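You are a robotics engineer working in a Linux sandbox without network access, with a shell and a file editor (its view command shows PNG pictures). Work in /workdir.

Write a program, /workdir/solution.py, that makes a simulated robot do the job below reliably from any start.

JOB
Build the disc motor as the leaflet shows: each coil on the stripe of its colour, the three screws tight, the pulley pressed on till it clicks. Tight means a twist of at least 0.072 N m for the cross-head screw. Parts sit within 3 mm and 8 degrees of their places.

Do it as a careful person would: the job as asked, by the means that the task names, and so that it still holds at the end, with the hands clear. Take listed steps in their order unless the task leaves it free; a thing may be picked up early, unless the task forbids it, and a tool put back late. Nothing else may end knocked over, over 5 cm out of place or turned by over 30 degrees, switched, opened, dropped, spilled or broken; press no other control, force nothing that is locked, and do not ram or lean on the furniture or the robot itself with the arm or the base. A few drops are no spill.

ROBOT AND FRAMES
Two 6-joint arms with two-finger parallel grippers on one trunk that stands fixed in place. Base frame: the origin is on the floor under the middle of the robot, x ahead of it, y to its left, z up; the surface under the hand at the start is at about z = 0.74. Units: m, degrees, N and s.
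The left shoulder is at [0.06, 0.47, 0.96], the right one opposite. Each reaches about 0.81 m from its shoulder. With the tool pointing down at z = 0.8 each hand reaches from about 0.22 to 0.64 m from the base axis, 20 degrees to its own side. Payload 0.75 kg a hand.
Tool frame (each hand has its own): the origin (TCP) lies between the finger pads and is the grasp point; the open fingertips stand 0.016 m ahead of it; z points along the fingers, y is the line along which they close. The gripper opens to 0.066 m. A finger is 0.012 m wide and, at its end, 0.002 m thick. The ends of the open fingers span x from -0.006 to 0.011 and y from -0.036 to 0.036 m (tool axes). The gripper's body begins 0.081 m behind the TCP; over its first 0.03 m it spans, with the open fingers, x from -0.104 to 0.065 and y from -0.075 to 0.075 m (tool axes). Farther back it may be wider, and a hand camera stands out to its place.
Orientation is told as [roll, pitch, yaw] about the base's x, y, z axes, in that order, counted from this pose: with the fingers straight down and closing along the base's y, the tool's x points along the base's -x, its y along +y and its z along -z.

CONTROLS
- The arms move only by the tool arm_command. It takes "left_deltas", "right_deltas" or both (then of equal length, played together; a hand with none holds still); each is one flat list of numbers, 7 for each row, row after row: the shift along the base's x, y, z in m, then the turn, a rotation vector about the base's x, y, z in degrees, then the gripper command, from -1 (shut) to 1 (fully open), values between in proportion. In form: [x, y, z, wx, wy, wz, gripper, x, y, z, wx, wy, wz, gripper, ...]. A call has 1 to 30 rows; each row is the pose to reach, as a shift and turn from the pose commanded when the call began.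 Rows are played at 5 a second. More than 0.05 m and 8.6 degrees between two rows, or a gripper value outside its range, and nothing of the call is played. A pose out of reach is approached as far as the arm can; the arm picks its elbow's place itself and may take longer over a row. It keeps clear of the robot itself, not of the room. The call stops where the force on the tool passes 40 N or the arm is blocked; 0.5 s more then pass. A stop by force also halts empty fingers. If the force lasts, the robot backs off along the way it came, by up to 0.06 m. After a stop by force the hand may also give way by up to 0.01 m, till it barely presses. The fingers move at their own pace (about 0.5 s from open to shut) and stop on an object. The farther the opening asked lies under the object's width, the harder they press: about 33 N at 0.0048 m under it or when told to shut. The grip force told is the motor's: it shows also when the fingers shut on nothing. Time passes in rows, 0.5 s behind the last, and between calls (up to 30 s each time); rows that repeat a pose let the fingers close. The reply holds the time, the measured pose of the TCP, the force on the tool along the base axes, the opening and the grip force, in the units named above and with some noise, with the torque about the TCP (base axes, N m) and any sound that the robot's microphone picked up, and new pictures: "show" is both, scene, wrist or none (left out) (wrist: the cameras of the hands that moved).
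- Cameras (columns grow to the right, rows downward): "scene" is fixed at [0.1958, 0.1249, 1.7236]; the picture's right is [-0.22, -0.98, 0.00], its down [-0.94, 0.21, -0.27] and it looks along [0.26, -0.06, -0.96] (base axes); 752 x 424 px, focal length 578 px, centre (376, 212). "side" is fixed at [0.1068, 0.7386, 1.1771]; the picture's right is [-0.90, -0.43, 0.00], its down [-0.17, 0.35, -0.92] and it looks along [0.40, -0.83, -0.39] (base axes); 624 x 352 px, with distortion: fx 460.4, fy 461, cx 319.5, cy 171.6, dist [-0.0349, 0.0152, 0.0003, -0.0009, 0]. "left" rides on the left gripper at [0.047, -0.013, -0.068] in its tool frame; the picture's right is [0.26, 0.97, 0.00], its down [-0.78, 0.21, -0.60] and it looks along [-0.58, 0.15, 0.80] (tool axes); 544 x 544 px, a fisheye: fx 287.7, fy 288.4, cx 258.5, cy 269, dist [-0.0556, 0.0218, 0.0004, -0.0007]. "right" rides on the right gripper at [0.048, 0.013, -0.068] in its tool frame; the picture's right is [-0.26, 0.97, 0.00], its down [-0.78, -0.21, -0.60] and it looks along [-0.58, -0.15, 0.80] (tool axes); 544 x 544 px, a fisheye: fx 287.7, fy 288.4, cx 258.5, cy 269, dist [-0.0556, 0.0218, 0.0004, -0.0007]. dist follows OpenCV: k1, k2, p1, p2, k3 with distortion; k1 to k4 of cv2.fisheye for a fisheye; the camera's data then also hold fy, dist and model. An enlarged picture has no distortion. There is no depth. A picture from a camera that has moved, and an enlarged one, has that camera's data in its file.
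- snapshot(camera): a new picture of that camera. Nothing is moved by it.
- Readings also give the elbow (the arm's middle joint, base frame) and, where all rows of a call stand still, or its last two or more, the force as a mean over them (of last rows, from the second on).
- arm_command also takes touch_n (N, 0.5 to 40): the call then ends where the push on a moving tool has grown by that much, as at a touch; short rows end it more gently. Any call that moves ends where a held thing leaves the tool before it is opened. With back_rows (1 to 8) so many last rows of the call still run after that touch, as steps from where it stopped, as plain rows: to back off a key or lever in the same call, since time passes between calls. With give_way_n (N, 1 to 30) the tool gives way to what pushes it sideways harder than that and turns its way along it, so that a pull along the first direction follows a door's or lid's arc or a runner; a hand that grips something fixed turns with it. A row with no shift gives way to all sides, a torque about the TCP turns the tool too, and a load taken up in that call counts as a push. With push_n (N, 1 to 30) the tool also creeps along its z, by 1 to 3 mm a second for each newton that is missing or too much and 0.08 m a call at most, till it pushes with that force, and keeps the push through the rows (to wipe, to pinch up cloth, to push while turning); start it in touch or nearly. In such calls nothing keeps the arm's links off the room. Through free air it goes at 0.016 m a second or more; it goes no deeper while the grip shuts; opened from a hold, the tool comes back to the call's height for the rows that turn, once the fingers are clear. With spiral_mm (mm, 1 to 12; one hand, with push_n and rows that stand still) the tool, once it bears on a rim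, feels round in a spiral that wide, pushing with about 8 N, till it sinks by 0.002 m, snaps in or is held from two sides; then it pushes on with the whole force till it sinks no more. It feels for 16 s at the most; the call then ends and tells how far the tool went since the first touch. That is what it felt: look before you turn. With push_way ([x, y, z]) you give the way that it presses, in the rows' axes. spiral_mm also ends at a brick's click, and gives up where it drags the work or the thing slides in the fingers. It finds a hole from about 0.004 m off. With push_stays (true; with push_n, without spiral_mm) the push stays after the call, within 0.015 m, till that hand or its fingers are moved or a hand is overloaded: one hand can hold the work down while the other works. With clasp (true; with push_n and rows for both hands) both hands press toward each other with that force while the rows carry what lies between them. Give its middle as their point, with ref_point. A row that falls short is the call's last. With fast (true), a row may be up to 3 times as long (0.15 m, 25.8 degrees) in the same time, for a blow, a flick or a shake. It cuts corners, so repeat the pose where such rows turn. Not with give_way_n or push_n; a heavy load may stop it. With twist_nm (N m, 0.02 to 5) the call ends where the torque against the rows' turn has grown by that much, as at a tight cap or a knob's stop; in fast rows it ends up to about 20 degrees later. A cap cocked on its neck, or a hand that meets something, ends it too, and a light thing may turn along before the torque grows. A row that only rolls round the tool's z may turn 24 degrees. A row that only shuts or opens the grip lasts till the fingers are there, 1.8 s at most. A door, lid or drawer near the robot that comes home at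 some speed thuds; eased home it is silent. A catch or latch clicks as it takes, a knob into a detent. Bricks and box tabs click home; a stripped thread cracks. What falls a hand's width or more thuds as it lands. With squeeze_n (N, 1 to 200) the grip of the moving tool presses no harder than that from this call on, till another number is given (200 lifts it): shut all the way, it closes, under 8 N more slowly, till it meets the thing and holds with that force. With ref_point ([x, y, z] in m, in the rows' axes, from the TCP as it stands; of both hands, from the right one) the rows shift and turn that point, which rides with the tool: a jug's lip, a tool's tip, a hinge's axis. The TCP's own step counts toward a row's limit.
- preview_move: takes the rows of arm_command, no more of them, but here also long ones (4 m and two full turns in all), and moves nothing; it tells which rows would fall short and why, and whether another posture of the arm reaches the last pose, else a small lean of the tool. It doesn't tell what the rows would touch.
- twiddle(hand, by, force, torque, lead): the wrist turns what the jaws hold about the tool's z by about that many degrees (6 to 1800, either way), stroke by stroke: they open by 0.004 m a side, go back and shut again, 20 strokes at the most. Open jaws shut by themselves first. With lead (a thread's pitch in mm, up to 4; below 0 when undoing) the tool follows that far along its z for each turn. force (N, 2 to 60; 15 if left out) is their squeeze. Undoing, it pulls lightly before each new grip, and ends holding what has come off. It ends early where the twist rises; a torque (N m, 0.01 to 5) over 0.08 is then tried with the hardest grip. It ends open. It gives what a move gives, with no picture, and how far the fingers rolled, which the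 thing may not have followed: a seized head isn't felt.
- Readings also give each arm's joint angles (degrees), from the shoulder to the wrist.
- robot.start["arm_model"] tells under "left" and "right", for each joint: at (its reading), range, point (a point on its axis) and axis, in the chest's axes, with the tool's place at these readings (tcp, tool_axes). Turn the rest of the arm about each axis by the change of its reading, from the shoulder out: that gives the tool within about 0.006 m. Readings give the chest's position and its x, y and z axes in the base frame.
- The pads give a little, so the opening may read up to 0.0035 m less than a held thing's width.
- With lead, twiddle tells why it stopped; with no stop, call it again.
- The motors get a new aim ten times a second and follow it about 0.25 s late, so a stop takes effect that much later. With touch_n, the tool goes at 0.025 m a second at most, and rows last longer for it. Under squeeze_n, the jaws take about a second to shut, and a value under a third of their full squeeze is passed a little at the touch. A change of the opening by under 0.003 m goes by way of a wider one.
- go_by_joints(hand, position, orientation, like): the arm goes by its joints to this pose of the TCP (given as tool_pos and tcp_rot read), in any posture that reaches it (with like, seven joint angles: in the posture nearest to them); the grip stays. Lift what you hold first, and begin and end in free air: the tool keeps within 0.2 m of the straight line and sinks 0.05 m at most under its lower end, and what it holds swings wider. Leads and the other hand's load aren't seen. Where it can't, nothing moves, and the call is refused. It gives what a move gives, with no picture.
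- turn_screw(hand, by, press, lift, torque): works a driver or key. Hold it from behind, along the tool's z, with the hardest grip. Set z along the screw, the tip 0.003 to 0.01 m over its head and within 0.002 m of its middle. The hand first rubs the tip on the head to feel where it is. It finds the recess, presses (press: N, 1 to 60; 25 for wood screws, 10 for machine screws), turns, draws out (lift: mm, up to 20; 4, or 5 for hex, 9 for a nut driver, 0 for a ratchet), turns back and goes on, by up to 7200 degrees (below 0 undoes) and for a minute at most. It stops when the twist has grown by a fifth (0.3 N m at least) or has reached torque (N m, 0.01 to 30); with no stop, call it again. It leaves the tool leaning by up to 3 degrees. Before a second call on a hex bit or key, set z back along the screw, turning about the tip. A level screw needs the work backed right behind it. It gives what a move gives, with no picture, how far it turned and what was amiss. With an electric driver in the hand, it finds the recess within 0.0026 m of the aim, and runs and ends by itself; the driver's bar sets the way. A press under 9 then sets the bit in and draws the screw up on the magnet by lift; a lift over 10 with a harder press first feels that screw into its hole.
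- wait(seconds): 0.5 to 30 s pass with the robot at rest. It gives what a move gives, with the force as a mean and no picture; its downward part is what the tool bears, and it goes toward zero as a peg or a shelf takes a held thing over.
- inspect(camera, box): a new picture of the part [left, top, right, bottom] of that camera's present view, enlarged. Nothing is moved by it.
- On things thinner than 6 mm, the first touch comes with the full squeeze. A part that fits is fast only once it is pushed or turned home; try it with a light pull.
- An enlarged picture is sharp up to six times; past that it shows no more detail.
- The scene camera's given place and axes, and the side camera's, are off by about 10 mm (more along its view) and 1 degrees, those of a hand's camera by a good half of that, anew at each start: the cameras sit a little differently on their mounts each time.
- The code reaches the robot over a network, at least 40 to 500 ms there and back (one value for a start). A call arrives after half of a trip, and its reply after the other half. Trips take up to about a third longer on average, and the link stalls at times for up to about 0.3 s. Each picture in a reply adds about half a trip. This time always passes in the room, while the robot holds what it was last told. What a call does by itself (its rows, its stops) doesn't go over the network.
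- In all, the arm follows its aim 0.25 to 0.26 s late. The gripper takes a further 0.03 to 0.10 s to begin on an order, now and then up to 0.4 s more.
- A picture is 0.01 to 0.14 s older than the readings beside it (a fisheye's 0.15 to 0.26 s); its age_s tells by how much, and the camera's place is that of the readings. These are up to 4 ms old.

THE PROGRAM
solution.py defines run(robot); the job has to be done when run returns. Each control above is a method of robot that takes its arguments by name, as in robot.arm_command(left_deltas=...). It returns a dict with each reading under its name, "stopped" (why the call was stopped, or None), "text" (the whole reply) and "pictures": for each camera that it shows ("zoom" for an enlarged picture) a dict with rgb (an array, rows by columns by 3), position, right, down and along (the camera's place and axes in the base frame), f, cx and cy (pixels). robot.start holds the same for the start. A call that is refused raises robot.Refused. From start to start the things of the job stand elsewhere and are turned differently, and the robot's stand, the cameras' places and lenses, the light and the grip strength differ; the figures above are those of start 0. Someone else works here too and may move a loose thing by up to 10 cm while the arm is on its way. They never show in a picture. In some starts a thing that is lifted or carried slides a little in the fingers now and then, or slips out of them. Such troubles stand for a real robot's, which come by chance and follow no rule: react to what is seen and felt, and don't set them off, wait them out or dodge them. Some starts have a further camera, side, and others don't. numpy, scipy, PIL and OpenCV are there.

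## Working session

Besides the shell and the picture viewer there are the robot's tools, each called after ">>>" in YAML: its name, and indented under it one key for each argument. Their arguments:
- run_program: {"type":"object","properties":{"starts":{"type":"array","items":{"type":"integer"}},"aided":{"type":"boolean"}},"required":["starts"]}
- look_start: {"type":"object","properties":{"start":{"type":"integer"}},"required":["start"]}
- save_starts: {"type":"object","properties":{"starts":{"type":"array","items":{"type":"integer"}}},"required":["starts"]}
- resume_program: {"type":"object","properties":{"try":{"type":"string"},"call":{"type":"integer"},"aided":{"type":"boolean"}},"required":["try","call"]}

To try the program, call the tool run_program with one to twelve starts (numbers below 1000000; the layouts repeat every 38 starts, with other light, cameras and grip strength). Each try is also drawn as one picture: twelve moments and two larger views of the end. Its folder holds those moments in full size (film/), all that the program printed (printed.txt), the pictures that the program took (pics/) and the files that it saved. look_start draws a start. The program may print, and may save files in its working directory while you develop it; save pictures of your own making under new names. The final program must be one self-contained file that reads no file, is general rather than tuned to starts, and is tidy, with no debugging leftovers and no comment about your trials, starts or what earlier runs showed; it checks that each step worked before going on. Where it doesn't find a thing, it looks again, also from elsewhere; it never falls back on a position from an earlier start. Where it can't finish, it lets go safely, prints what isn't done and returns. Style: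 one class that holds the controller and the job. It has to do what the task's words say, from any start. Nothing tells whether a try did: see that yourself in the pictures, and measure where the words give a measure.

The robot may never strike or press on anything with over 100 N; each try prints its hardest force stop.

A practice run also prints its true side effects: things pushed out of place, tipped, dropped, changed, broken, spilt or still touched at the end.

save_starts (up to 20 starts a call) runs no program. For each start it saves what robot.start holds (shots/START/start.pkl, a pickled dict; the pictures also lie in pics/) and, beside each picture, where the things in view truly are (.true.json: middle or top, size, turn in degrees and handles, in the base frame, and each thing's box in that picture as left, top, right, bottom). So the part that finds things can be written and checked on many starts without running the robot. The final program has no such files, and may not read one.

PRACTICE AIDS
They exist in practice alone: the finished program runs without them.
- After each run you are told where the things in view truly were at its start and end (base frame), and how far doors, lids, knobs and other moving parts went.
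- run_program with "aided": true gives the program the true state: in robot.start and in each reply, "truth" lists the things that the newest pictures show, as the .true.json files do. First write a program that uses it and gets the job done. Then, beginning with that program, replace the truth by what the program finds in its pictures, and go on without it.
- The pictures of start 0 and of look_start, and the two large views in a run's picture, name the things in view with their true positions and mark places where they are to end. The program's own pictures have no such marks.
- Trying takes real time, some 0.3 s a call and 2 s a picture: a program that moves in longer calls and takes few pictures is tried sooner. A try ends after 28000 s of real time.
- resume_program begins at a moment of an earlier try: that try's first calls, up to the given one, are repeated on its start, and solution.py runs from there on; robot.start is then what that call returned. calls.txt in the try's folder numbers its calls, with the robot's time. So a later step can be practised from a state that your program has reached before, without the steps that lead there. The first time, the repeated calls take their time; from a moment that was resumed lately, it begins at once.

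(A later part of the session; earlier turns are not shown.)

```bash
cd /workdir && cat src/f_find* src/m_motion*
```

```text
# ---------------------------------------------------------------------------------------------------- finding


def hidden_pixels(view, faces):
    mask = np.zeros(view.rgb.shape[:2], np.uint8)
    sizes = np.linalg.norm(faces - np.roll(faces, 1, 1), axis=2).max(1)
    for some, n in ((faces[sizes <= 30], 1), (faces[sizes > 30], 6)):
        share = np.arange(n)[:, None, None, None] / n
        rims = project(view, some * (1 - share) + np.roll(some, -1, 1) * share)
        for rim in rims.transpose(1, 2, 0, 3).reshape(-1, 3 * n, 2).round().astype(np.int32):
            cv2.fillPoly(mask, [rim], 255)
    return cv2.dilate(mask, np.ones((5, 5), np.uint8))


def shown(view, points):
    """The pixels of an array of points, and whether they are in plain sight."""
    pixels = project(view, points)
    return pixels, in_frame(view, pixels) & (sample(hidden_pixels(view, view.screens), pixels) == 0)


def votes(views, measure, points):
    """The mean, over the views that show them, of a measure of the picture at an array of points."""
    total, weight = 0.0, 0.15
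    for view in views:
        pixels, seen = shown(view, points)
        near = seen * np.minimum(250 / np.linalg.norm(points - view.at[:3, 3], axis=-1), 1.3) ** 2
        total, weight = total + near * sample(measure(view).astype(np.float32), pixels), weight + near
    return total / weight


def painted(*paints):
    return lambda view: np.max([suits(view.rgb / view.white, paint) for paint in paints], axis=0)


def rough_white(view):
    rgb = view.rgb[::4, ::4].reshape(-1, 3)
    return np.percentile(rgb[(rgb.min(1) > 0.55 * rgb.max(1)) & (rgb.max(1) > 60)], 35, axis=0)


def find_base(view):
    """Looks for the star of six stripes, and fits the base there."""
    x, y, k = np.arange(150, 800, 3.0), np.arange(-550, 550, 3.0), np.arange(-30, 31) * 3.0
    vivid = votes([view], painted(RED, YELLOW, BLUE), grid_of(x, y, BOARD + 12))
    radius, way = np.hypot(k[:, None], k[None]), np.degrees(np.arctan2(k[None], k[:, None]))
    peaks = []
    for yaw in (0, 15, -30, -15):
        stripe = (abs(np.radians(wrap(way - yaw - 30, 60))) * radius < 8) & (radius > 30) & (radius < 72)
        match = cv2.filter2D(vivid, -1, stripe / stripe.sum() - (radius < 90) / (radius < 90).sum())
        for _ in range(2):
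            i, j = np.unravel_index(match.argmax(), match.shape)
            peaks.append((match[i, j], x[i], y[j], yaw))
            cv2.circle(match, (int(j), int(i)), 12, 0, -1)
    guesses = [spun(yaw + more, (x, y, BOARD)) for _, x, y, yaw in sorted(peaks)[-4:] for more in (0, 60)]
    found = best_fit(base_shape(), guesses, [view], firmness(20, 5), (24, 14, 8, 4, 2), 300)
    x0, x1, y0, y1 = BOARD_EDGES
    inside = grid_of(np.linspace(x0, x1, 12), np.linspace(y0, y1, 24), 0)

    def greenness(at):
        return suits(sample(view.rgb, project(view, apply(at, inside))) / view.white, GREEN).mean()

    found.at = min((found.at @ spun(way) for way in POSTS), key=greenness)
    return found


def board_white(views, base):
    x0, x1, y0, y1 = BOARD_EDGES
    grid, colours = grid_of(np.arange(x0 + 10, x1 - 10, 8), np.arange(y0 + 10, y1 - 10, 8), 0), []
    for view in views:
        pixels, seen = shown(view, apply(base, grid))
        colours.append(sample(view.rgb, pixels)[seen & (np.linalg.norm(grid, axis=-1) > 90)])
    return np.median(np.concatenate(colours), axis=0)


def read_stripes(views, base):
    """The colour of the stripe under each core."""
    points = np.array([apply(base @ spun(way), grid_of(np.arange(48, 70, 3), np.arange(-5, 6, 5), 12)).reshape(-1, 3)
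                       for way in CORES])
    return tuple(np.array(list(COILS))[np.argmax([votes(views, painted(paint), points).mean(1) for paint in COILS], axis=0)])


def find_leaflet(views, base):
    """The middle of the leaflet's foot: the near edge of the big patch beyond the board that isn't table."""
    x, y = np.arange(BOARD_EDGES[1] + 4, 300, 2.0), np.arange(-450, 450, 2.0)
    patch = votes(views, lambda view: 1 - painted(GREEN)(view), apply(base, grid_of(x, y, TABLE - BOARD))) > 0.55
    patch = cv2.morphologyEx(patch.astype(np.uint8), cv2.MORPH_OPEN, np.ones((21, 21), np.uint8))
    y, foot = y[patch.any(0)], x[patch.argmax(0)[patch.any(0)]]
    if len(y) < 100:
        return None
    on = abs(y - np.median(y)) < 150
    for tolerance in (15, 6, 6):
        line = np.polyfit(y[on], foot[on], 1)
        on = abs(np.polyval(line, y) - foot) < tolerance
    middle = (y[on].min() + y[on].max()) / 2
    return base @ spun(-math.degrees(math.atan(line[0])), (np.polyval(line, middle), middle, TABLE - BOARD))


def evidence(kind):
    """A measure of how much each pixel of a view looks like a part of this kind."""
    def dark_spots(view):
        light, green = view.rgb[..., 1], painted(GREEN)(view)
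        disc = cv2.getStructuringElement(cv2.MORPH_ELLIPSE, (21, 21))
        darker = ramp(1 - light / (cv2.morphologyEx(light, cv2.MORPH_CLOSE, disc) + 1), 0.12, 0.4)
        return np.maximum(darker * (1 - green), cv2.morphologyEx(green, cv2.MORPH_BLACKHAT, disc))

    def edginess(view):
        grey = np.log(view.rgb[..., 0] + view.rgb[..., 1] + 30)
        return ramp(cv2.morphologyEx(grey, cv2.MORPH_GRADIENT, np.ones((5, 5), np.uint8)), 0.08, 0.3)

    def wound(view):
        flange = painted(kind.paint)(view)
        return np.maximum(flange, painted(WIRE)(view) * cv2.dilate(flange, np.ones((19, 19), np.uint8)))

    return dark_spots if kind is SCREW else edginess if kind.paint == ANY else wound if kind.paint in COILS else painted(kind.paint)


def spots(views, base, kind, count, known):
    """The places, clear of the known faces, where the views best agree that something looks like a part of this kind."""
    corner, size, measure = np.array([-230, -440]), kind.blob, evidence(kind)
    points = apply(base, grid_of(np.arange(corner[0], 290, 2), np.arange(corner[1], 500, 2), 0))
    points[..., 2] = ground(base, points)
    layers = [votes(views, measure, points + UP * height) for height in kind.heights]
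    weight, out = np.max([cv2.GaussianBlur(layer, (0, 0), size / 3.3) - cv2.GaussianBlur(layer, (0, 0), size * 0.7)
                          for layer in layers], axis=0), []
    if kind.paint == ANY:
        for face in ((apply(inv(base), known)[..., :2] - corner) / 2).round().astype(np.int32):
            cv2.polylines(cv2.fillPoly(weight, [face[:, ::-1].copy()], 0), [face[:, ::-1].copy()], True, 0, 4)
    least = max(0.03, 0.25 * weight.max())
    while len(out) < count and weight.max() > least:
        i, j = np.unravel_index(weight.argmax(), weight.shape)
        out.append(points[i, j])
        cv2.circle(weight, (int(j), int(i)), int(size * 0.85), 0, -1)
    return out


def attitudes(kind):
    """The ways in which a part may be turned when it rests somewhere: upright, leaning, lying or upside down."""
    leans = [(0, 0)] + [(kind.lean, way) for way in range(0, 360, 60)]
    if kind.lies:
        leans += [(82.5, way) for way in range(0, 360, 30)] if kind is SCREW else [(90, way) for way in range(0, 180, 30)]
    leans += [(180, 0)] * (kind is SCREW or kind is PLATE)
    return [turn(polar(1, way), tilt) @ turn(UP, spin) for tilt, way in leans for spin in kind.spins[::1 + (tilt == 90)]]


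def best_views(views, point, count):
    """The nearest views that show a point, from different sides as far as possible."""
    left = [view for view in views if in_frame(view, project(view, point), 14) and unhidden(view.screens, view.at[:3, 3], point[None])[0]]
    chosen = []
    while left and len(chosen) < count:
        def merit(view):
            apart = min([angle(view.at[:3, 3] - point, other.at[:3, 3] - point) for other in chosen] + [25])
            return view.focal[0] / np.linalg.norm(view.at[:3, 3] - point) * (apart + 15)
        chosen.append(left.pop(int(np.argmax([merit(view) for view in left]))))
    return chosen


def near_view(view, point, radius):
    """The view with only those screens that may hide something within a radius of a point."""
    sight = point - view.at[:3, 3]
    corners = view.screens - view.at[:3, 3]
    middle, size = corners.mean(1), np.linalg.norm(corners - corners.mean(1, keepdims=True), axis=2).max(1, initial=0)
    return view_with(view, screens=view.screens[np.linalg.norm(np.cross(middle, unit(sight)), axis=1) < radius + size])


def strip_support(at, views):
    """How well the views bear out that a coil has its pale strip on top, along its x, and nothing like it below."""
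    support, weight = 0.0, 0.3
    for view, side in product(views, (1, -1)):
        facing = unit(view.at[:3, 3] - at[:3, 3]) @ at[:3, 2] * side
        points = apply(at, grid_of(np.array([-8.5, 0, 8.5]), np.array([-8.5, 0, 8.5]), 9.3 * side)).reshape(9, 3)[[1, 7, 3, 5]]
        if facing > 0.2 and unhidden(view.screens, view.at[:3, 3], points).all():
            rgb = sample(view.rgb, project(view, points[None]))[0] / view.white
            vivid = np.ptp(rgb, axis=1) / (rgb.max(1) + 0.05)
            paler = 1 - vivid[:2].sum() / (vivid[2:].sum() + 0.02)
            support += facing * (min(paler, 0.4) - 0.15 if side > 0 else 0.15 - min(abs(paler), 0.4))
            weight += facing
    return support / weight


def rests_flat(at):
    return abs(at[2, 2]) > 0.99999 or abs(at[2, 2]) < 1e-4


def recognise(views, kind, guesses, reach, older=()):
    """The pose, within reach of one of the guesses, in which a part of this kind best explains the views. A guess that
    stands or lies flat keeps its height and its tilt, and is the likelier for it."""
    views = [near_view(view, np.mean([guess[:3, 3] for guess in guesses], axis=0), kind.radius + 20) for view in views]

    def firm(at):
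        if not rests_flat(at):
            return firmness(reach + 1, 15)
        if abs(at[2, 2]) > 0.5:
            return firmness((reach + 1, reach + 1, 0.6), (0.25, 0.25, 2 if kind is DRIVER else 15))
        return firmness((reach + 1, reach + 1, 0.6), (15, 0.25, 15), np.c_[at[:3, 2], np.cross(UP, at[:3, 2]), UP])

    def merit(one):
        colours = one.score if kind.paint == ANY else np.mean([likeness(kind.shape, one.at, view) for view in views])
        return (one.score + colours) / 2 - 0.05 * (not rests_flat(one.prior))

    found = best_fit(kind.shape, guesses, views, firm, np.geomspace(1.3 * reach + 1.5, 1.5, 6), 160, merit)
    if kind.paint in COILS and found.score > kind.sure:
        at = flattened(found.at) if rests_flat(found.prior) else found.at
        ways = [best_fit(kind.shape, [at @ pose(turn(X, flip) @ turn(UP, spin))], views, firm, (2.5, 1.5), 120, merit)
                for flip in (0, 180) for spin in (0, 90)]
        found = max(ways, key=lambda way: way.score + strip_support(way.at, views + list(older)))
    found.at = right_way_up(kind, flattened(found.at) if rests_flat(found.prior) else found.at)
    return found


def find_parts(views, base, kind, count, known, taken):
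    """Up to count poses of parts of a kind: in their holders, or wherever the views show one. Known are the faces of all
    else that stands about, and taken the poses of the parts of this kind that are accounted for."""
    finds, masked = [], [view_with(view, screens=np.r_[view.screens, known]) for view in views]
    places = [[base @ home @ spun(spin) for spin in kind.spins] for home in kind.homes]
    for stage in range(2):
        finds += [recognise(best_views(masked, guesses[0][:3, 3] + UP * min(kind.top, 8), 3), kind, guesses, min(kind.blob / 2, 12))
                  for guesses in places]
        poses = []
        for found in sorted(finds, key=lambda found: -found.score):
            if found.score > kind.sure and all(np.linalg.norm(found.at[:3, 3] - at[:3, 3]) > 1.3 * kind.blob for at in poses + taken):
                poses.append(found.at)
        if len(poses) >= count or stage:
            return poses[:count]
        places = [[resting(base, kind, rot, point) for rot in attitudes(kind)] for point in spots(masked, base, kind, 2 * count + 1, known)]


def cross_angle(view, at):
    """By how many degrees, of 90, the dark slots in a screw's head are turned in the room."""
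    points = np.array([ring(radius, 7 + radius, 72) for radius in (2.3, 2.6)]) @ swing(UP, at[:3, 2]).T + at[:3, 3]
    shade = np.log(sample(view.rgb, project(view, points)).mean((0, 2)) + 5)
    return -np.angle(-np.fft.fft(shade)[4], deg=True) / 4


# ---------------------------------------------------------------------------------------------------- the robot


class MotorBuilder:
    """Moves the two arms, keeps track of the kit and does the job."""

    def __init__(self, robot):
        self.robot = robot
        self.arms = [make_arm(hand, robot.start) for hand in ("right", "left")]
        self.base = None
        self.stripes = (ANY,) * 6
        self.steps = leaflet_steps((RED, YELLOW, BLUE) * 2)
        self.things = [Record(kind=kind, at=None, last=None, views=[], relays=0, rethinks=0, fitted=False) for kind in KIT]
        self.furniture, self.fixed = np.zeros((0, 3, 3)), np.zeros((0, 3))
        self.misses, self.searches = [], 0

    # ------------------------------------------------------------------------------------------------ moving

    def call(self, name, **arguments):
        reply = getattr(self.robot, name)(**arguments)
        for arm in self.arms if "right_tool_pos" in reply else ():
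            arm.read, arm.gap = read_pose(reply, arm.hand), reply[arm.hand + "_finger_gap"] * 1000
        return reply

    def send(self, arm, aims, openings, **options):
        """Plays rows to these commanded poses, in as many calls as that takes, and minds what the hand holds."""
        rows, last = [], arm.aim
        for aim, opening in zip(aims, openings):
            d = offset(aim, last)
            rolls = np.linalg.norm(d[:3]) < 1e-3 and np.linalg.norm(np.cross(d[3:], last[:3, 2])) < 1e-5
            n = int(max(np.linalg.norm(d[:3]) / 47, np.degrees(np.linalg.norm(d[3:])) / (23.6 if rolls else 8.3))) + 1
            rows += [(nudge(last, d * k / n), opening) for k in range(1, n + 1)]
            last = aim
        while True:
            deltas = []
            while rows and len(deltas) < 30 and np.linalg.norm(offset(rows[0][0], arm.aim)[3:]) < 2.7:
                last, opening = rows.pop(0)
                d = offset(last, arm.aim)
                deltas.append([*d[:3] / 1000, *np.degrees(d[3:]), np.clip(2 * opening / OPEN - 1, -1, 1)])
            reply = self.call("arm_command", **{arm.hand + "_deltas": np.ravel(deltas).tolist()}, **options)
            arm.aim, arm.opening = last, opening
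            astray = reply["stopped"] or "out of reach" in reply["text"]
            if astray:
                self.take_over(arm)
            if arm.held and arm.gap < 2.5:
                thing, arm.held = arm.held, None
                self.lose(thing, tool_of(arm))
                raise RuntimeError("the %s slipped out of the fingers" % thing.kind.name)
            if astray or not rows:
                return reply

    def take_over(self, arm):
        """Gives the arm a commanded pose that is known, which that at the start or after a stop is not."""
        arm.aim = aim_for(arm, joints(arm, arm.read))
        try:
            self.call("go_by_joints", hand=arm.hand, position=(arm.aim[:3, 3] / 1000).tolist(),
                      orientation=Rotation.from_matrix(arm.aim[:3, :3] @ FINGERS_DOWN).as_euler("xyz", degrees=True).tolist())
        except self.robot.Refused:
            arm.aim = arm.read

    def play(self, arm, path, opening=None, free=True, urge=1.0, **options):
        """Goes through these joint readings, each joint aimed ahead by its friction, and then lets the joints rest so
        that they don't creep on. A new opening is taken first. In free air it learns the sag."""
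        start = anchor = joints(arm, arm.read)
        opening = arm.opening if opening is None else opening
        way, aims = np.zeros(6), [arm.aim] * (opening != arm.opening)
        for q in path:
            moves = abs(q - anchor) > 2e-4
            way, anchor = np.where(moves, np.sign(q - anchor), way), np.where(moves, q, anchor)
            aims.append(aim_for(arm, q, way * urge))
        aims += [aims[-1], aim_for(arm, path[-1])]
        reply = self.send(arm, aims, [opening] * len(aims), **options)
        if free and not reply["stopped"]:
            behind = np.clip(path[-1] - joints(arm, arm.read), -0.008, 0.008) * (abs(path[-1] - start) > 0.012)
            arm.sag = np.clip(0.9 * arm.sag + 0.25 * behind, -0.008, 0.008)
        return reply

    def eased(self, arm, path, pace):
        """Rows along a fine path of joint readings: at most pace mm each, and shorter at both ends."""
        path = np.array(path)
        tools = [frames(arm, q)[0] for q in path]
        steps = np.array([offset(b, a) for a, b in zip(tools, tools[1:])])
        run = np.r_[0, np.cumsum(np.maximum(np.linalg.norm(steps[:, :3], axis=1), 300 * np.linalg.norm(steps[:, 3:], axis=1)))]
        marks = [0.0]
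        while marks[-1] < run[-1] or len(marks) < 2:
            left = run[-1] - marks[-1]
            marks.append(marks[-1] + min(pace, pace / 3 + marks[-1], 0.6 * left + pace / 12, left))
        return list(np.array([np.interp(marks[1:], run, column) for column in path.T]).T)

    def line(self, arm, goal, start=None):
        start = tool_of(arm) if start is None else start
        return [joints_for(arm, nudge(start, offset(goal, start) * k / 8)) for k in range(9)]

    def glide(self, arm, goal, pace=12, **options):
        """Moves the tool along a straight line."""
        return self.play(arm, self.eased(arm, self.line(arm, goal), pace), **options)

    def rates(self, arm, point):
        """How a point of the tool's frame shifts with each of the three big joints."""
        tool, points, axes = frames(arm, joints(arm, arm.read))
        return footing(arm, arm.errors)[:3, :3] @ np.cross(axes, apply(tool, point) - points).T[:, :3]

    def step(self, arm, turned, **options):
        """Turns the three big joints by so much from where they read."""
        return self.play(arm, [joints(arm, arm.read) + np.r_[turned, 0, 0, 0]], **options)

    def settle(self, arm, point, target, aside, heights, tries=6):
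        """Brings a point of the tool's frame to within aside of the arc that the shoulder would take it along to the
        target, between two heights over it. A joint that sticks is urged harder."""
        urge = np.ones(6)
        for k in range(tries + 1):
            rates, now, before = self.rates(arm, point), apply(tool_of(arm), point), joints(arm, arm.read)[:3]
            turned = np.linalg.solve(rates, target - now)
            slide = rates[:2] - np.outer(rates[:2, 1], rates[2]) / rates[2, 1]
            misses, height = np.linalg.norm(slide, axis=0) * abs(turned), now[2] + rates[2, 2] * turned[2] - target[2]
            good = np.linalg.norm(misses) < aside * (1 + 0.08 * k) and heights[0] < now[2] - target[2] < heights[1]
            if good or k == tries:
                return good
            turned[1] = 0 if heights[0] < height < heights[1] else turned[1] + np.mean(heights) / rates[2, 1]
            turned[::2] *= misses[::2] > aside / 2
            self.step(arm, turned, urge=urge)
            share = (joints(arm, arm.read)[:3] - before) * turned / np.maximum(turned ** 2, 1e-12)
            self.note('     settle', rates @ turned, misses, share, urge[:3])
            urge[:3] = np.where((turned != 0) & (share < 0.35), urge[:3] + (0.9, 0.15, 0.3), 1)

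    def dip(self, arm, point, target, **options):
        """Lowers a point of the tool's frame to the target's height by the shoulder alone."""
        drop = target[2] - apply(tool_of(arm), point)[2]
        self.step(arm, [0, drop / self.rates(arm, point)[2, 1], 0], free=False, **options)
        return apply(tool_of(arm), point) - target

    def grip(self, arm, *openings, **options):
        """Takes the fingers through these openings, with the arm at rest."""
        return self.send(arm, [arm.aim] * len(openings), openings, **options)

    def obstacles(self, without=()):
        loose = [apply(t.at, t.kind.dots) for t in self.things if t.at is not None and not any(t is w for w in without)]
        return np.concatenate([self.fixed] + loose)

    def room(self, arm, tool, obstacles, gap=None):
        """The least clearance of the hand, with what it holds, at a pose."""
        load = hull(apply(arm.hold, arm.held.kind.hull.corners)) if arm.held else None
        return min(clearance(self.base, obstacles, tool, arm.gap if gap is None else gap, load))

    def lifted(self, arm, tool, height):
        """The joint readings for a tool raised to a height, and drawn in or out as far as the arm needs for that."""
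        tool = shifted(tool, UP * max(0.0, height - tool[2, 3]))
        inward = unit((arm.shoulder - tool[:3, 3]) * (1, 1, 0))
        options = [joints_for(arm, shifted(tool, inward * d)) for d in (0, 8, 16, 25, 40, 60, -20, -40)]
        return next((q for q in options if freedom(q) > -2), options[0])

    def backed(self, arm, tool, by):
        """The tool drawn back along its fingers, or more nearly straight up where the arm can't go that way."""
        options = [shifted(tool, by * unit(UP * share - tool[:3, 2] * (1 - share))) for share in (0, 0.3, 0.6, 1)]
        return next((option for option in options if freedom(joints_for(arm, option)) > -1), options[-1])

    def route(self, arm, goal, gap):
        """A fine path of joint readings to a pose, over whatever stands between."""
        start, obstacles, best = tool_of(arm), self.obstacles([arm.held]), None
        for height in (0, 810, 840, 870, 900, 940, 990):
            corners = [joints(arm, arm.read), self.lifted(arm, start, height), self.lifted(arm, goal, height), joints_for(arm, goal)]
            legs = [np.linspace(a, b, 2 + int(np.abs(b - a).max() / 0.035)) for a, b in zip(corners, corners[1:])]
            least = min(self.room(arm, true_tool(arm, q), obstacles, gap) for q in legs[1]) if self.base is not None else 99
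            if best is None or least > best[0] + 1:
                best = least, np.concatenate(legs)
            if least > 14:
                break
        return best[1]

    def travel(self, arm, goal, opening=None):
        """Goes to a pose in free air."""
        for _ in range(3):
            reply = self.play(arm, self.eased(arm, self.route(arm, goal, max(arm.gap, opening or 0)), 38), opening)
            if reply["stopped"]:
                raise RuntimeError("the %s arm was stopped on its way: %s" % (arm.hand, reply["stopped"]))
            if np.linalg.norm(offset(tool_of(arm), goal)[:3]) < 12:
                return
            self.note('ASTRAY', offset(tool_of(arm), goal) * DEG)
            self.take_over(arm)
        raise RuntimeError("the %s arm doesn't get where it should" % arm.hand)

    def park(self, arm):
        """Takes an arm out of the other's way."""
        side = np.sign(arm.shoulder[1])
        goal = pose(tool_axes(0, 0), (400, side * 490, 980))
        if span(tool_of(arm)[:3, 3], goal[:3, 3]) > 50:
            self.travel(arm, goal)

    def take_turn(self, arm):
        self.park(next(other for other in self.arms if other is not arm))
```

```bash
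cd /workdir && cat src/n_look* src/o_plan* src/p_take*
```

```text
    # ------------------------------------------------------------------------------------------------ looking

    def look(self, arm, point=None, radius=None):
        """A picture from the hand's camera; with a point, one enlarged to that radius around it."""
        if point is None:
            picture = self.call("snapshot", camera=arm.hand)["pictures"][arm.hand]
        else:
            whole = make_view(self.robot.start["pictures"][arm.hand], 1)
            whole.at = tool_of(arm) @ true_camera(arm)
            half = int(np.clip(whole.focal[0] * radius / np.linalg.norm(point - whole.at[:3, 3]), 46, 170))
            u, v = np.clip(project(whole, point), half, whole.size - half).astype(int).tolist()
            picture = self.call("inspect", camera=arm.hand, box=[u - half, v - half, u + half, v + half])["pictures"]["zoom"]
        view = make_view(picture, arm.white)
        read = shifted(arm.read, view.told[:3, 3] - apply(arm.read, arm.camera[:3, 3]))
        view.arm, view.q, view.gap, view.lens = arm, joints(arm, read), arm.gap, inv(read @ arm.camera) @ view.told
        return register(arm, view)

    def viewpoint(self, arm, point, distance, taste):
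        """A pose from which the hand's camera has a point in plain sight, the best by taste(tool, joints)."""
        sight = true_camera(arm)[:3, 3] + unit((-0.22, -0.004 * arm.camera[1, 3], 1)) * distance
        options = []
        for aside, tilt, spin in product((0, -35, 35), range(-10, 70, 10), range(-150, 180, 30)):
            rot = tool_axes(heading(point - arm.shoulder) + aside, tilt, spin)
            tool = pose(rot, point - rot @ sight)
            q = joints_for(arm, tool)
            if freedom(q) > 5:
                options.append((strain(q) / 2 + taste(tool, q), tool))
        obstacles = self.obstacles([arm.held])
        for _, tool in sorted(options, key=lambda option: option[0]):
            if self.room(arm, tool, obstacles, OPEN) > 18:
                return tool
        return None

    def sight_fingers(self, arm, view):
        found = fit(finger_shape(view.gap), view.tool, [view_with(view, screens=np.zeros((0, 3, 3)))], firmness(8, 1),
                    (3, 1.5, 0.8) if any(s.q is None for s in arm.sightings) else (12, 7, 4, 2, 0.8), 300)
        if found.score > 0.45:
            arm.sightings.append(sighting(view, found, np.eye(4), firmness(0.3, 0.4)))
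        return found

    def sight_base(self, arm, view, guess=None):
        """Fits the base and its board in a view, and learns the arm's errors from that."""
        shape, firm = base_shape(self.stripes), firmness(15, 4)
        found = fit(shape, self.base if guess is None else guess, [view], firm, (18, 9, 4, 2), 300)
        if found.score < 0.55 and span(view.at[:3, 3], self.base[:3, 3]) < 260:
            other = find_base(view)
            near = span(other.at[:3, 3], self.base[:3, 3]) < 60 and angle(other.at[:3, 0], self.base[:3, 0]) < 15
            found = other if near and other.score > found.score else found
        arm.sightings = [s for s in arm.sightings if s.q is not view.q]
        self.note('base', arm.hand, found.score, found.count, offset(found.at, self.base) * DEG)
        if found.score > 0.45 and found.count > 120:
            found = fit(joined(shape, board_shape()), found.at, [view], firm, (4, 1.5), 900)
            arm.sightings.append(sighting(view, found, self.base, firmness(0.3, 0.15), view.q))
        calibrate(arm)

    def furnish(self, shape, step):
        """Takes note of something that stays where it is."""
        self.furniture, self.fixed = np.r_[self.furniture, shape.faces], np.r_[self.fixed, dots(shape, step)]

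    def find_board(self):
        for x, y, tilt in ((330, 170, 5), (400, 260, 10), (300, 130, 15)):
            views = []
            for arm in self.arms:
                self.travel(arm, pose(tool_axes(0, tilt), (x, y * np.sign(arm.shoulder[1]), 1010)), OPEN)
            for arm in self.arms:
                view = self.look(arm)
                arm.white = view.white = rough_white(view)
                self.sight_fingers(arm, view)
                calibrate(arm)
                views.append(register(arm, view))
            finds = [find_base(view) for view in views]
            best = max(finds, key=lambda found: found.score * min(1, found.count / 250))
            if best.score > 0.4:
                self.base = spun(heading(best.at[:3, 0]), (*best.at[:2, 3], BOARD))
                self.furnish(placed(joined(base_shape(), fixtures_shape()), self.base), 3)
                for view, found in zip(views, finds):
                    near = found.score > 0.4 and span(found.at[:3, 3], best.at[:3, 3]) < 60
                    self.sight_base(view.arm, view, found.at if near else None)
                return views
        raise RuntimeError("the motor's base is nowhere to be seen")

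    def glance(self, arm, point, distance, spin=None, opening=OPEN):
        """Goes to take a picture of the place round a point, from above and with the wrist spun so if it can."""
        def taste(tool, q):
            spun_off = angle(tool[:3, 0], -X) / 40 if spin is None else (np.degrees(q[5]) - spin) / 25
            return (angle(tool[:3, 2], -UP) / 25) ** 2 + spun_off ** 2
        tool = self.viewpoint(arm, point, distance, taste)
        if tool is None:
            return []
        self.take_turn(arm)
        self.travel(arm, tool, opening)
        return [self.look(arm)]

    def rounds(self, arm):
        """The points that an arm looks at to see its half of the table."""
        side = np.sign(arm.shoulder[1])
        return [self.base[:3, 3] + (x, side * y, 0) for x, y in ((110, 90), (-120, 90), (-120, 280), (110, 280))]

    def survey(self):
        """Calibrates both arms on the base, and takes pictures of all that lies on and around the board."""
        for arm in self.arms:
            self.take_over(arm)
        views = self.find_board()
        for arm in self.arms[::-1]:
            stops = [(self.base[:3, 3], 210, spin, opening) for spin, opening in ((-100, 30), (20, 10), (110, OPEN))]
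            for k, stop in enumerate(stops + [(point, 270) for point in self.rounds(arm)]):
                for view in self.glance(arm, *stop):
                    if k < len(stops):
                        self.sight_fingers(arm, view)
                    self.sight_base(arm, view)
                    views.append(view)
            own = [register(arm, view) for view in views if view.arm is arm]
            arm.white = board_white(own, self.base)
            for view in own:
                self.sight_base(arm, register(arm, view))
        return [register(view.arm, view) for view in views]

    def take_stock(self, views):
        """Reads the stripes, and finds the leaflet and the parts."""
        self.stripes = read_stripes(views, self.base)
        self.steps = leaflet_steps(self.stripes)
        leaflet = find_leaflet(views, self.base)
        if leaflet is not None:
            self.furnish(placed(leaflet_shape(), leaflet), 7)
        for thing in self.things:
            self.locate(thing.kind, views)

    def known_faces(self, without=None):
        parts = [apply(t.at, t.kind.shape.faces) for t in self.things if t.at is not None and t is not without]
        return np.concatenate([self.furniture] + parts)

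    def locate(self, kind, views, doubted=()):
        """Finds missing parts of a kind in these views, but not at the doubted poses; tells if there were any."""
        missing = [t for t in self.things if t.kind is kind and t.at is None]
        taken = [t.at for t in self.things if t.kind is kind and t.at is not None] + list(doubted)
        poses = find_parts(views, self.base, kind, len(missing), self.known_faces(), taken) if missing else []
        for thing, at in zip(missing, poses):
            thing.at, thing.views = at, best_views(views, at[:3, 3], 4)
            self.note('found', kind.name, (inv(self.base) @ at)[:3, 3].round(), at[:3, 2])
        return bool(poses)

    def lose(self, thing, near):
        thing.at, thing.last = None, near[:3, 3]

    def search(self, thing):
        """Looks for a part round the place where it was last, and then all over the table, from other sides each time."""
        self.searches += 1
        views, turned = [], (0, 70, -70)[self.searches % 3]
        doubted = [at for at in self.misses if sum(span(at[:3, 3], other[:3, 3]) < 10 for other in self.misses) > 1]
        tours = [[(arm, point, turned) for point in self.rounds(arm)] for arm in self.arms]
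        if thing.last is not None:
            arm, point = min(self.arms, key=lambda arm: span(arm.shoulder, thing.last)), np.r_[thing.last[:2], BOARD]
            tours.insert(0, [(arm, point, turned / 2 + spin) for spin in (-70, 70)])
        for tour in tours:
            for arm, point, spin in tour:
                views += self.glance(arm, point, 270, spin)
            if self.locate(thing.kind, views, doubted):
                return
        self.misses = []
        raise RuntimeError("a %s is nowhere to be seen" % thing.kind.name)


    # ------------------------------------------------------------------------------------------------ planning

    def effort(self, arm, tool):
        if tool[2, 2] > -0.3:
            return math.inf
        q = joints_for(arm, tool)
        return strain(q) + (angle(tool[:3, 2], -UP) / 30) ** 2 if freedom(q) > 0 else math.inf

    def crowding(self, tool, gap, obstacles):
        """What it costs that the hand comes near to things at a pose and on its way there."""
        near = clearance(self.base, obstacles, tool, gap)
        if near[0] > -0.5 and near[1] > 2:
            near = np.minimum(near, clearance(self.base, obstacles, tool @ pose(None, -UP * 15), gap))
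        if near[0] <= -0.5 or near[1] <= 2:
            return math.inf
        return (max(0, 3.5 - near[0]) / 1.5) ** 2 + (max(0, 12 - near[1]) / 4) ** 2

    def seatings(self, slots):
        """Gives the ways in which an arm can take a part, held so, to one of these slots."""
        def endings(arm, hold):
            ends = [Record(slot=slot, seat=self.base @ slot.seat @ spun(way)) for slot in slots for way in turns(slot.kind)]
            for end in ends:
                end.tool = shifted(end.seat, UP * end.slot.until) @ inv(hold)
                end.cost = self.effort(arm, end.tool)
            return ends
        return endings

    def reach(self, arm, point, tilt):
        rot = tool_axes(heading(point - arm.shoulder), tilt)
        return self.effort(arm, pose(rot, point - rot @ TIP))

    def free_spots(self, thing, seat, arm):
        """Places with room to set a thing down, and what it costs for this arm to take it on from there to a seat."""
        kind, obstacles = thing.kind, self.obstacles([thing])
        points = apply(self.base, grid_of(np.arange(-145, 100, 20), np.arange(-380, 400, 20), 0)).reshape(-1, 3)
        points[:, 2] = ground(self.base, points)
        foot = 20 if kind is ROTOR else kind.radius
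        room = np.minimum(*(cKDTree(some[:, :2]).query(points[:, :2])[0] - size
                            for some, size in ((obstacles, foot), (obstacles[obstacles[:, 2] > BOARD + 15], kind.radius))))
        free = (room > 14) & (abs(off_board(self.base, points)) > foot + 8)
        seated = {tilt: self.reach(arm, seat + UP * kind.top, tilt) for tilt in (5, 15, 25, 35)}
        spots = [Record(point=point, cost=min(self.reach(arm, point + UP * kind.top * 1.5, tilt) / 2 + min(cost, 12)
                                              for tilt, cost in seated.items()) + (max(0, 40 - spare) / 15) ** 2)
                 for point, spare in zip(points[free], room[free])]
        return [spot for spot in spots if spot.cost < 30 and span(spot.point, thing.at[:3, 3]) > 30]

    def stagings(self, thing, slots, taker):
        """Gives the ways in which an arm can set a part, held so, down where and how the taker can go on with it: upright,
        or lying with its top towards the taker."""
        kind, tables = thing.kind, {}
        spots = self.free_spots(thing, apply(self.base, slots[0].seat[:3, 3]), taker)
        rots = np.array([tool_axes(way, tilt) for way in range(0, 360, 15) for tilt in range(-50, 55, 5)])
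        for arm in self.arms:
            tables[arm.hand] = chosen = []
            for spot in sorted(spots, key=lambda spot: spot.cost + min(self.reach(arm, spot.point + UP * kind.top * 1.5, t) for t in (10, 30))):
                if len(chosen) < 5 and all(span(spot.point, other.point) > 50 for other, _ in chosen):
                    chosen.append((spot, np.array([self.effort(arm, pose(rot, spot.point + UP * (kind.top + 15))) for rot in rots])))

        def endings(arm, hold):
            axes, ends = rots @ hold[:3, 2], []
            tilts = np.degrees(np.arccos(np.clip(abs(axes[:, 2]) if kind.flips else axes[:, 2], -1, 1)))
            for spot, efforts in tables[arm.hand]:
                towards = axes @ unit((taker.shoulder - spot.point) * (1, 1, 0))
                lying = 11 + 6 * (1 - (abs(towards) if kind.flips else towards)) + ((tilts - 90) / 12) ** 2
                outlook = np.where(tilts <= kind.rights, (tilts / 24) ** 2, np.where(kind.lies & (abs(tilts - 90) < 20), lying, np.inf))
                costs = spot.cost + efforts / 2 + outlook
                for k in np.argsort(costs)[:6]:
                    seat = resting(self.base, kind, rots[k] @ hold[:3, :3], spot.point)
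                    ends.append(Record(slot=None, seat=seat, tool=shifted(seat, UP) @ inv(hold), cost=costs[k], onward=spot.cost))
            return ends
        return endings

    def ending(self, ends, gap, obstacles):
        return cheapest(ends, lambda end: self.crowding(end.tool, gap + 5, obstacles), 14)

    def plan(self, thing, endings, pitches, slants=(0,), without=None):
        """The best way to take a thing up and bring it to one of the endings, if there is any."""
        kind, obstacles, options = thing.kind, self.obstacles([thing, without]), []
        for arm, grip, pitch in product(self.arms, kind.grips, range(-pitches, pitches + 1, 5)):
            tools = [thing.at @ spun(way) @ holding(grip, pitch, slant) for way in turns(kind) for slant in slants]
            takes = [Record(cost=effort / 2 + (14 - play) / 8, tool=tool, opening=grip.width + play + slants[0] / 5)
                     for tool, effort in ((tool, self.effort(arm, tool)) for tool in tools) if effort < 40 for play in (14, 8)]
            if takes:
                hold = right_way_up(kind, inv(holding(grip, pitch)), -UP)
                ends = endings(arm, hold)
                least = min(take.cost for take in takes) + min([end.cost for end in ends] + [math.inf])
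                options.append(Record(cost=least + min(abs(pitch) / 40, 1.6) ** 2 + grip.cost, least=least, arm=arm, grip=grip,
                                      hold=hold, takes=takes, ends=ends, endings=endings, thing=thing))

        def extra(option):
            option.take = cheapest(option.takes, lambda take: self.crowding(take.tool, take.opening, obstacles), 14)
            if option.take.cost == math.inf:
                return math.inf
            option.end = self.ending(option.ends, option.grip.width, obstacles)
            return option.take.cost + option.end.cost - option.least
        return cheapest(options, extra, 150)

    def relay(self, thing, slots, taker, slants):
        """The best way to bring a thing to a free spot, with the cost of the way on from there."""
        kind = thing.kind
        plan = self.plan(thing, self.stagings(thing, slots, taker), 120 if kind.lies else kind.pitches, slants)
        if plan.cost < math.inf:
            there = Record(kind=kind, at=settled(self.base, kind, plan.end.seat))
            onward = self.plan(there, self.seatings(slots), kind.pitches, without=thing).cost
            plan.cost += min(onward, 25 + plan.end.onward) - plan.end.onward + 2 + 6 * thing.relays + 20 * (kind.rights < 10)
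        return plan

    def best_plan(self, thing, slots):
        """Straight to its slot where that is easy, else by way of a free spot; with a slanted grip if nothing else will do."""
        for slants in ((0,), (14, -14), (26, -26)):
            plan = self.plan(thing, self.seatings(slots), thing.kind.pitches, slants)
            if plan.cost > 7:
                plan = min([plan] + [self.relay(thing, slots, arm, slants) for arm in self.arms], key=lambda plan: plan.cost)
            if plan.cost < math.inf:
                break
        return plan

    # ------------------------------------------------------------------------------------------------ taking

    def examine(self, arm, thing):
        """Where a loose part is, as the hand sees it from close by; None if it isn't near where it was."""
        kind, before = thing.kind, thing.at
        view = self.look(arm, before[:3, 3], kind.radius + 16)
        view = view_with(view, screens=np.r_[view.screens, self.known_faces(thing)])
        around = [shifted(before, (x, y, 0)) for x in range(-9, 10, 3) for y in range(-9, 10, 3) if x * x + y * y < 100]
        anyhow = [at @ spun(spin) for at in (before, before @ pose(turn(X, 1))) for spin in kind.spins]
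        anyhow += [resting(self.base, kind, rot, before[:3, 3]) for rot in attitudes(kind)]
        found = Record(score=0.0)
        for guesses, reach in (([before @ spun(spin) for spin in kind.spins[:2]], 2), (around, 0.8), (anyhow, min(kind.blob / 2, 12))):
            other = recognise([view], kind, guesses, reach, thing.views)
            found = other if other.score > found.score + 0.02 else found
            self.note('examine', reach, kind.name, arm.hand, other.score, other.count, (other.at - before)[:3, 3], other.at[:3, 2])
            if found.score > 0.68:
                break
        if found.score < kind.sure:
            return None
        thing.views = thing.views[-4:] + [view]
        return lined_up(kind, right_way_up(kind, found.at, before[:3, 2]), before)

    def widest(self, arm, tool, obstacles, least):
        """The widest opening, of at least so much, for which there is room at a pose."""
        return next((gap for gap in (OPEN, 52, 40) if gap > least and self.room(arm, tool, obstacles, gap) > 5), least)

    def take(self, plan):
        """Picks a part up as planned, unless it turns out to lie otherwise; tells whether it did."""
        arm, thing, kind = plan.arm, plan.thing, plan.thing.kind
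        obstacles, nearest = self.obstacles([thing]), apply(inv(plan.take.tool) @ thing.at, kind.hull.corners)[:, 2].min()
        over = self.backed(arm, plan.take.tool, np.clip(TIP[2] - nearest + 18, 28, 46))
        self.take_turn(arm)
        self.travel(arm, over, self.widest(arm, over, obstacles, plan.take.opening))
        seen = self.examine(arm, thing)
        if seen is None:
            self.misses.append(thing.at)
            self.lose(thing, thing.at)
            return False
        tool, change = seen @ inv(thing.at) @ plan.take.tool, offset(seen, thing.at)
        rest = resting(self.base, kind, seen[:3, :3], seen[:3, 3])
        thing.at = rest if rest[2, 3] > seen[2, 3] - 3 else seen
        spare = min(clearance(self.base, obstacles, shifted(tool, (thing.at - seen)[:3, 3]), plan.take.opening))
        doubtful = np.linalg.norm(change[:3]) > 10 or np.linalg.norm(change[3:]) > 0.15 or spare < -1.5
        thing.rethinks = (thing.rethinks + 1) * doubtful
        if 0 < thing.rethinks < 3 or spare < -4 or freedom(joints_for(arm, tool)) < -3:
            return False
        point, thing.rethinks = TIP - UP * plan.grip.depth, 0
        self.glide(arm, shifted(tool, UP * 0.5), opening=plan.take.opening)
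        self.settle(arm, point, apply(tool, point), 1.0 if kind is SCREW else 1.5, (-1.6, 1.2), 4)
        self.note(' at grip', (apply(tool_of(arm), point) - apply(tool, point)), offset(tool_of(arm), tool)[3:] * 57.3)
        self.grip(arm, plan.grip.width + 3, 0, squeeze_n=200)
        self.note(' gap', arm.gap, plan.grip.width, self.reply[arm.hand + '_finger_force'])
        if arm.gap < 0.6 * plan.grip.width:
            self.grip(arm, plan.take.opening)
            self.glide(arm, over, 18)
            raise RuntimeError("the fingers missed the %s" % kind.name)
        arm.held, arm.hold = thing, shifted(plan.hold, (inv(tool_of(arm)) @ tool)[:3, 3] * (1, 0, 1))
        self.glide(arm, true_tool(arm, self.lifted(arm, tool_of(arm), tool[2, 3] + (55 if kind is DRIVER else 30))))
        self.note(' gap', arm.gap, plan.grip.width)
        return True

    def sight_hold(self, arm, around=None):
        """Measures how the hand holds its part, in a close view that it gives back. Faces around it may hide some of it."""
        kind = arm.held.kind
        close = self.look(arm, apply(tool_of(arm), arm.hold[:3, 3]), kind.radius + 6)
        view = close if around is None else view_with(close, screens=np.r_[close.screens, around])
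        pivot = pose(None, TIP - UP * 3)
        near = [(0, 0, 0), (4, 0, 1.5), (-4, 0, 1.5), (4, 0, -1.5), (-4, 0, -1.5), (12, 0, 0), (-12, 0, 0)]
        for moves in (near, list(product((0, -15, 15, -35, 35, -60, 60), (0, -4, 4), (0, -5, 5, 10)))):
            guesses = [view.tool @ pivot @ pose(turn(Y, pitch), (x, 0, z)) @ inv(pivot) @ arm.hold for pitch, x, z in moves]
            firm = firmness((2, 0.7, 2), np.array((2, 4, 2)) * (1 if moves is near else 2.5), view.tool[:3, :3])
            found = best_fit(kind.shape, guesses, [view], firm, (3, 1.6, 0.9) if moves is near else (4, 3, 2, 1.4, 0.9), 400)
            self.note(' hold', found.score, found.count, offset(inv(view.tool) @ found.at, arm.hold) * DEG)
            if found.score > 0.5:
                break
        if found.score > 0.3:
            arm.hold = inv(view.tool) @ found.at
        return close
```

```bash
cd /workdir && cat src/q_put* 
```

```text
    # ------------------------------------------------------------------------------------------------ putting

    def frame(self):
        """What the hand takes its bearings from: the base, with the plate once that is on."""
        plate = [placed(PLATE.shape, spun(0, UP * 60)) for thing in self.things if thing.fitted and thing.kind is PLATE]
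        return joined(base_shape(self.stripes), *plate)

    def fitted_faces(self, base, without=None):
        """The faces of the other parts that are in, when the base is seen at this pose."""
        faces = [apply(t.at, t.kind.shape.faces) for t in self.things if t.fitted and t is not without and t.kind is not PLATE]
        return apply(base @ inv(self.base), np.concatenate([np.zeros((0, 3, 3))] + faces))

    def covered(self, view, base):
        """The view with the parts that are in, and the one in the hand, among what hides the frame in it."""
        held = [apply(view.tool @ view.arm.hold, view.arm.held.kind.shape.faces)] if view.arm.held else []
        return view_with(view, screens=np.concatenate([view.screens, self.fitted_faces(base)] + held))

    def sight_work(self, arm, *close):
        """Where the base is, as this hand sees it from where it stands."""
        view, fits = self.look(arm), []
        for searches in ((5, 2.5), (14, 8, 4, 2.5)):
            rough = fit(joined(self.frame(), fixtures_shape()), self.base, [self.covered(view, self.base)],
                        firmness(0.6 * searches[0], 0.14 * searches[0]), searches, 900)
            fits.append(fit(self.frame(), rough.at, [self.covered(v, rough.at) for v in (view, *close)], firmness(1, 0.3), (2, 1.1), 700))
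            self.note(' work', rough.score, fits[-1].score, fits[-1].count, offset(fits[-1].at, self.base) * DEG)
            if fits[-1].score > 0.58:
                break
        return max(fits, key=lambda found: found.score).at

    def follow(self, before, after):
        """Takes note that the board has slid by as much as the base was seen to move; gives the base's pose moved so."""
        shift = (after - before)[:3, 3] * (1, 1, 0)
        for thing in self.things:
            if thing.at is not None and off_board(self.base, thing.at[:3, 3]) < 0:
                thing.at = shifted(thing.at, shift)
        self.base, self.furniture, self.fixed = shifted(self.base, shift), self.furniture + shift, self.fixed + shift
        return shifted(before, shift)

    def enter(self, arm, seat, entry):
        """One try at getting the held part into the mouth of its seat, which lies entry higher; tells how deep it got."""
        kind = arm.held.kind
        point, mouth = apply(arm.hold, UP * kind.foot), apply(seat, UP * (kind.foot + entry))
        goal = shifted(seat, UP * (entry + 4)) @ inv(arm.hold)
        off = offset(goal, tool_of(arm))
        if np.linalg.norm(off[:3]) > 6 or np.linalg.norm(off[3:]) * kind.radius > 0.6:
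            self.glide(arm, goal)
        good = self.settle(arm, point, mouth - UP * 0.5, 0.55, (2, 7))
        self.note(' over', good, apply(tool_of(arm), point) - mouth, offset(tool_of(arm), goal)[3:] * 57.3)
        for aim in (4, 6.5):
            miss = self.dip(arm, point, mouth - UP * aim) - UP * aim
            self.note('   dip', miss, np.array(self.reply[arm.hand + '_wrist_force']))
            if -miss[2] > min(2.5, entry / 2):
                break
        return -miss[2]

    def lower(self, arm, seat, until):
        """Takes the held part down along its seat's axis till it is so high over it, or goes no further."""
        point, foot = apply(arm.hold, UP * arm.held.kind.foot), apply(seat, UP * arm.held.kind.foot)
        height, stalls = apply(tool_of(arm), point)[2] - foot[2], 0
        while height > until and stalls < 2:
            target = foot + UP * max(until - 2 - 2 * stalls, height - 6)
            goal = shifted(seat, target - foot) @ inv(arm.hold)
            if np.linalg.norm(offset(goal, tool_of(arm))[3:]) * arm.held.kind.radius > 1.5:
                self.glide(arm, goal, free=False)
            else:
                self.step(arm, np.linalg.solve(self.rates(arm, point), target - apply(tool_of(arm), point)), free=False)
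            before, height = height, apply(tool_of(arm), point)[2] - foot[2]
            stalls += before - height < 1
            self.note('   low', apply(tool_of(arm), point) - foot, np.array(self.reply[arm.hand + '_wrist_force']))

    def release(self, arm):
        """Eases off, lets go of the part, and draws the hand back."""
        thing, gap = arm.held, arm.gap
        self.step(arm, np.zeros(3), free=False)
        arm.held = None
        self.grip(arm, gap + 3.5, gap + 7)
        back = self.backed(arm, tool_of(arm), 35)
        self.glide(arm, back, 18)
        self.grip(arm, self.widest(arm, back, self.obstacles([thing]), gap + 7))

    def sight_lug(self, view, slot, base, screw):
        """Where the base is, going by the plate's arm at a screw's slot in a close view; the screw hides some of it."""
        view = view_with(view, screens=np.r_[view.screens, apply(screw, SCREW.shape.faces)])
        guesses = [shifted(base @ slot.seat, (x, y, 0)) for x, y in product((-2, 0, 2), repeat=2)]
        found = best_fit(POST_TOP, guesses, [view], firmness((1.5, 1.5, 0.4), 0.3), (1.5, 1, 0.7), 400)
        self.note(' lug', found.score, found.count, (found.at - base @ slot.seat)[:3, 3])
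        return shifted(base, (found.at - base @ slot.seat)[:3, 3]) if found.score > 0.45 else base

    def insert(self, arm, end):
        """Brings the held part into its slot, measuring anew for each try; gives the base's pose if it went in. The depth at
        which a screw stalls beside its hole tells how far along the camera's sight that was misjudged."""
        slot, kind, bias = end.slot, arm.held.kind, np.zeros(3)
        self.travel(arm, shifted(end.seat, UP * (slot.entry + slot.hover)) @ inv(arm.hold))
        for peck in range(14):
            close = self.sight_hold(arm)
            base = self.sight_work(arm, close)
            if kind is SCREW:
                base = self.sight_lug(close, slot, base, close.tool @ arm.hold)
            seat = shifted(lined_up(kind, base @ slot.seat, tool_of(arm) @ arm.hold), bias)
            depth = self.enter(arm, shifted(seat, polar(0.45 * math.sqrt(max(peck - 1, 0)), 137.5 * peck)), slot.entry)
            if slot.entry <= 5 and (depth > 0.3 * slot.entry or peck > 2):
                return base
            if depth > 2.5:
                self.lower(arm, seat, slot.until)
                self.sight_hold(arm, np.r_[apply(base, self.frame().faces), self.fitted_faces(base)])
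                foot = pose(None, UP * kind.foot)
                height, aside, turned = misfit(kind, tool_of(arm) @ arm.hold @ foot, seat @ foot)
                self.note(' in', height, aside, turned)
                if height < slot.entry - 2.5 and aside < 4 and turned < 12:
                    return base
            elif kind is SCREW:
                sight = seat[:3, 3] + UP * 5.9 - close.at[:3, 3]
                bias = sight / -sight[2] * np.clip(-bias[2] + 0.6 * (depth - 0.5), -2.5, 2.5)
                self.note(' bias', bias)
            self.glide(arm, shifted(tool_of(arm), UP * (slot.entry + 7 - misfit(kind, tool_of(arm) @ arm.hold, seat)[0])))
        return None

    def sight_screw(self, arm, slot, base, height):
        """Looks closely at a screw that is up to some height over its slot; gives the base's pose and the head's fit."""
        view = self.look(arm, apply(base @ slot.seat, UP * 8), 24)
        if arm.held:
            view.screens = np.r_[view.screens, apply(view.tool @ arm.hold, arm.held.kind.shape.faces)]
        base = self.sight_lug(view, slot, base, shifted(base @ slot.seat, UP * height / 2))
        guesses = [shifted(base @ slot.seat, UP * h) for h in np.arange(0, max(height, 0) + 1, 1.5)]
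        found = best_fit(head_shape(), guesses, [view], firmness((0.3, 0.3, 1), 1), (1.5, 1, 0.6), 300)
        found.view = view
        self.note(' head', found.score, found.count, np.array(misfit(SCREW, found.at, base @ slot.seat)), offset(base, self.base)[:3])
        return base, found

    def sight_slot(self, arm, slot, base, height):
        """Looks closely at a part that is up to some height over its slot; gives the base's pose and the part's fit. It is
        taken to be askew only where that explains the picture clearly better."""
        kind, seat = slot.kind, base @ slot.seat
        if kind is SCREW:
            return self.sight_screw(arm, slot, base, height)
        view = self.look(arm, seat[:3, 3] + UP * min(kind.top, 8), kind.radius + 16)
        covered = self.covered(view, base)
        covered.screens = np.r_[covered.screens, apply(seat, kind.shape.faces)[:0 if kind is PLATE else None]]
        base = fit(self.frame(), base, [covered], firmness(1.5, 0.2), (2.5, 1.4, 0.8), 500).at
        seat = base @ slot.seat
        frame = base_shape() if kind is PLATE else self.frame()
        view.screens = np.r_[view.screens, apply(base, frame.faces), self.fitted_faces(base, slot.thing)]
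        guesses = [shifted(seat, UP * h) @ spun(spin) for h in np.arange(0, height + 1, 1.5)
                   for spin in ((0, 15, 30) if kind is ROTOR else (0,))]
        square, askew = (best_fit(kind.shape, guesses, [view], firm, (2.5, 1.5, 0.9), 300)
                         for firm in (firmness((0.4, 0.4, 1.5), (0.3, 0.3, 5)), firmness((1, 1, 1.5), (3, 3, 5))))
        for found in (square, askew):
            self.note(' slot', found.score, found.count, np.array(misfit(kind, found.at, seat)), offset(base, self.base)[:3])
        return base, askew if askew.score > square.score + 0.1 else square

    def check(self, arm, thing, slot, base):
        """Sees whether a part that was let go in its slot sits right, and takes note of where it is."""
        base, found = self.sight_slot(arm, slot, base, slot.entry + 1)
        height, aside, turned = misfit(thing.kind, found.at, base @ slot.seat)
        thing.at = self.base @ inv(base) @ found.at
        if found.score < 0.3:
            self.lose(thing, thing.at)
        elif height < {SCREW.name: 7.5, PULLEY.name: 13}.get(thing.kind.name, 1.8) and aside < 2.2 and turned < 6:
            slot.thing, thing.fitted = thing, True

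    def set_down(self, arm, end):
        thing = arm.held
        self.travel(arm, shifted(end.tool, UP * 14))
        self.glide(arm, shifted(end.tool, -UP * 2.5), 7, free=False)
        if tool_of(arm)[2, 3] > end.tool[2, 3] + 1.5:
            self.dip(arm, np.zeros(3), end.tool[:3, 3] - UP * 2)
        thing.at, thing.relays, thing.views = settled(self.base, thing.kind, end.seat), thing.relays + 1, []
        self.release(arm)

    def put_aside(self, arm):
        """Sets the held part down on a free spot, or else back where it came from."""
        thing = arm.held
        if thing.kind is DRIVER:
            return self.stow(arm)
        slots = [slot for step in self.steps for slot in step if slot.kind is thing.kind]
        end = self.ending(self.stagings(thing, slots, arm)(arm, arm.hold), arm.gap, self.obstacles([thing]))
        self.set_down(arm, end if end.cost < math.inf else Record(seat=thing.at, tool=shifted(thing.at, UP) @ inv(arm.hold)))

    def deliver(self, plan):
        """Takes the part that has been picked up to the best of the plan's endings for the way in which it is held."""
        arm, thing = plan.arm, plan.thing
        self.sight_hold(arm)
        end = self.ending(plan.endings(arm, arm.hold), arm.gap, self.obstacles([thing]))
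        if end.cost == math.inf:
            raise RuntimeError("the %s sits badly in the fingers" % thing.kind.name)
        if end.slot is None:
            return self.set_down(arm, end)
        base = self.insert(arm, end)
        if base is None:
            raise RuntimeError("%s won't go in" % end.slot.name)
        thing.at, thing.views = self.base @ inv(base) @ tool_of(arm) @ arm.hold, []
        self.release(arm)
        self.check(arm, thing, end.slot, base)
```

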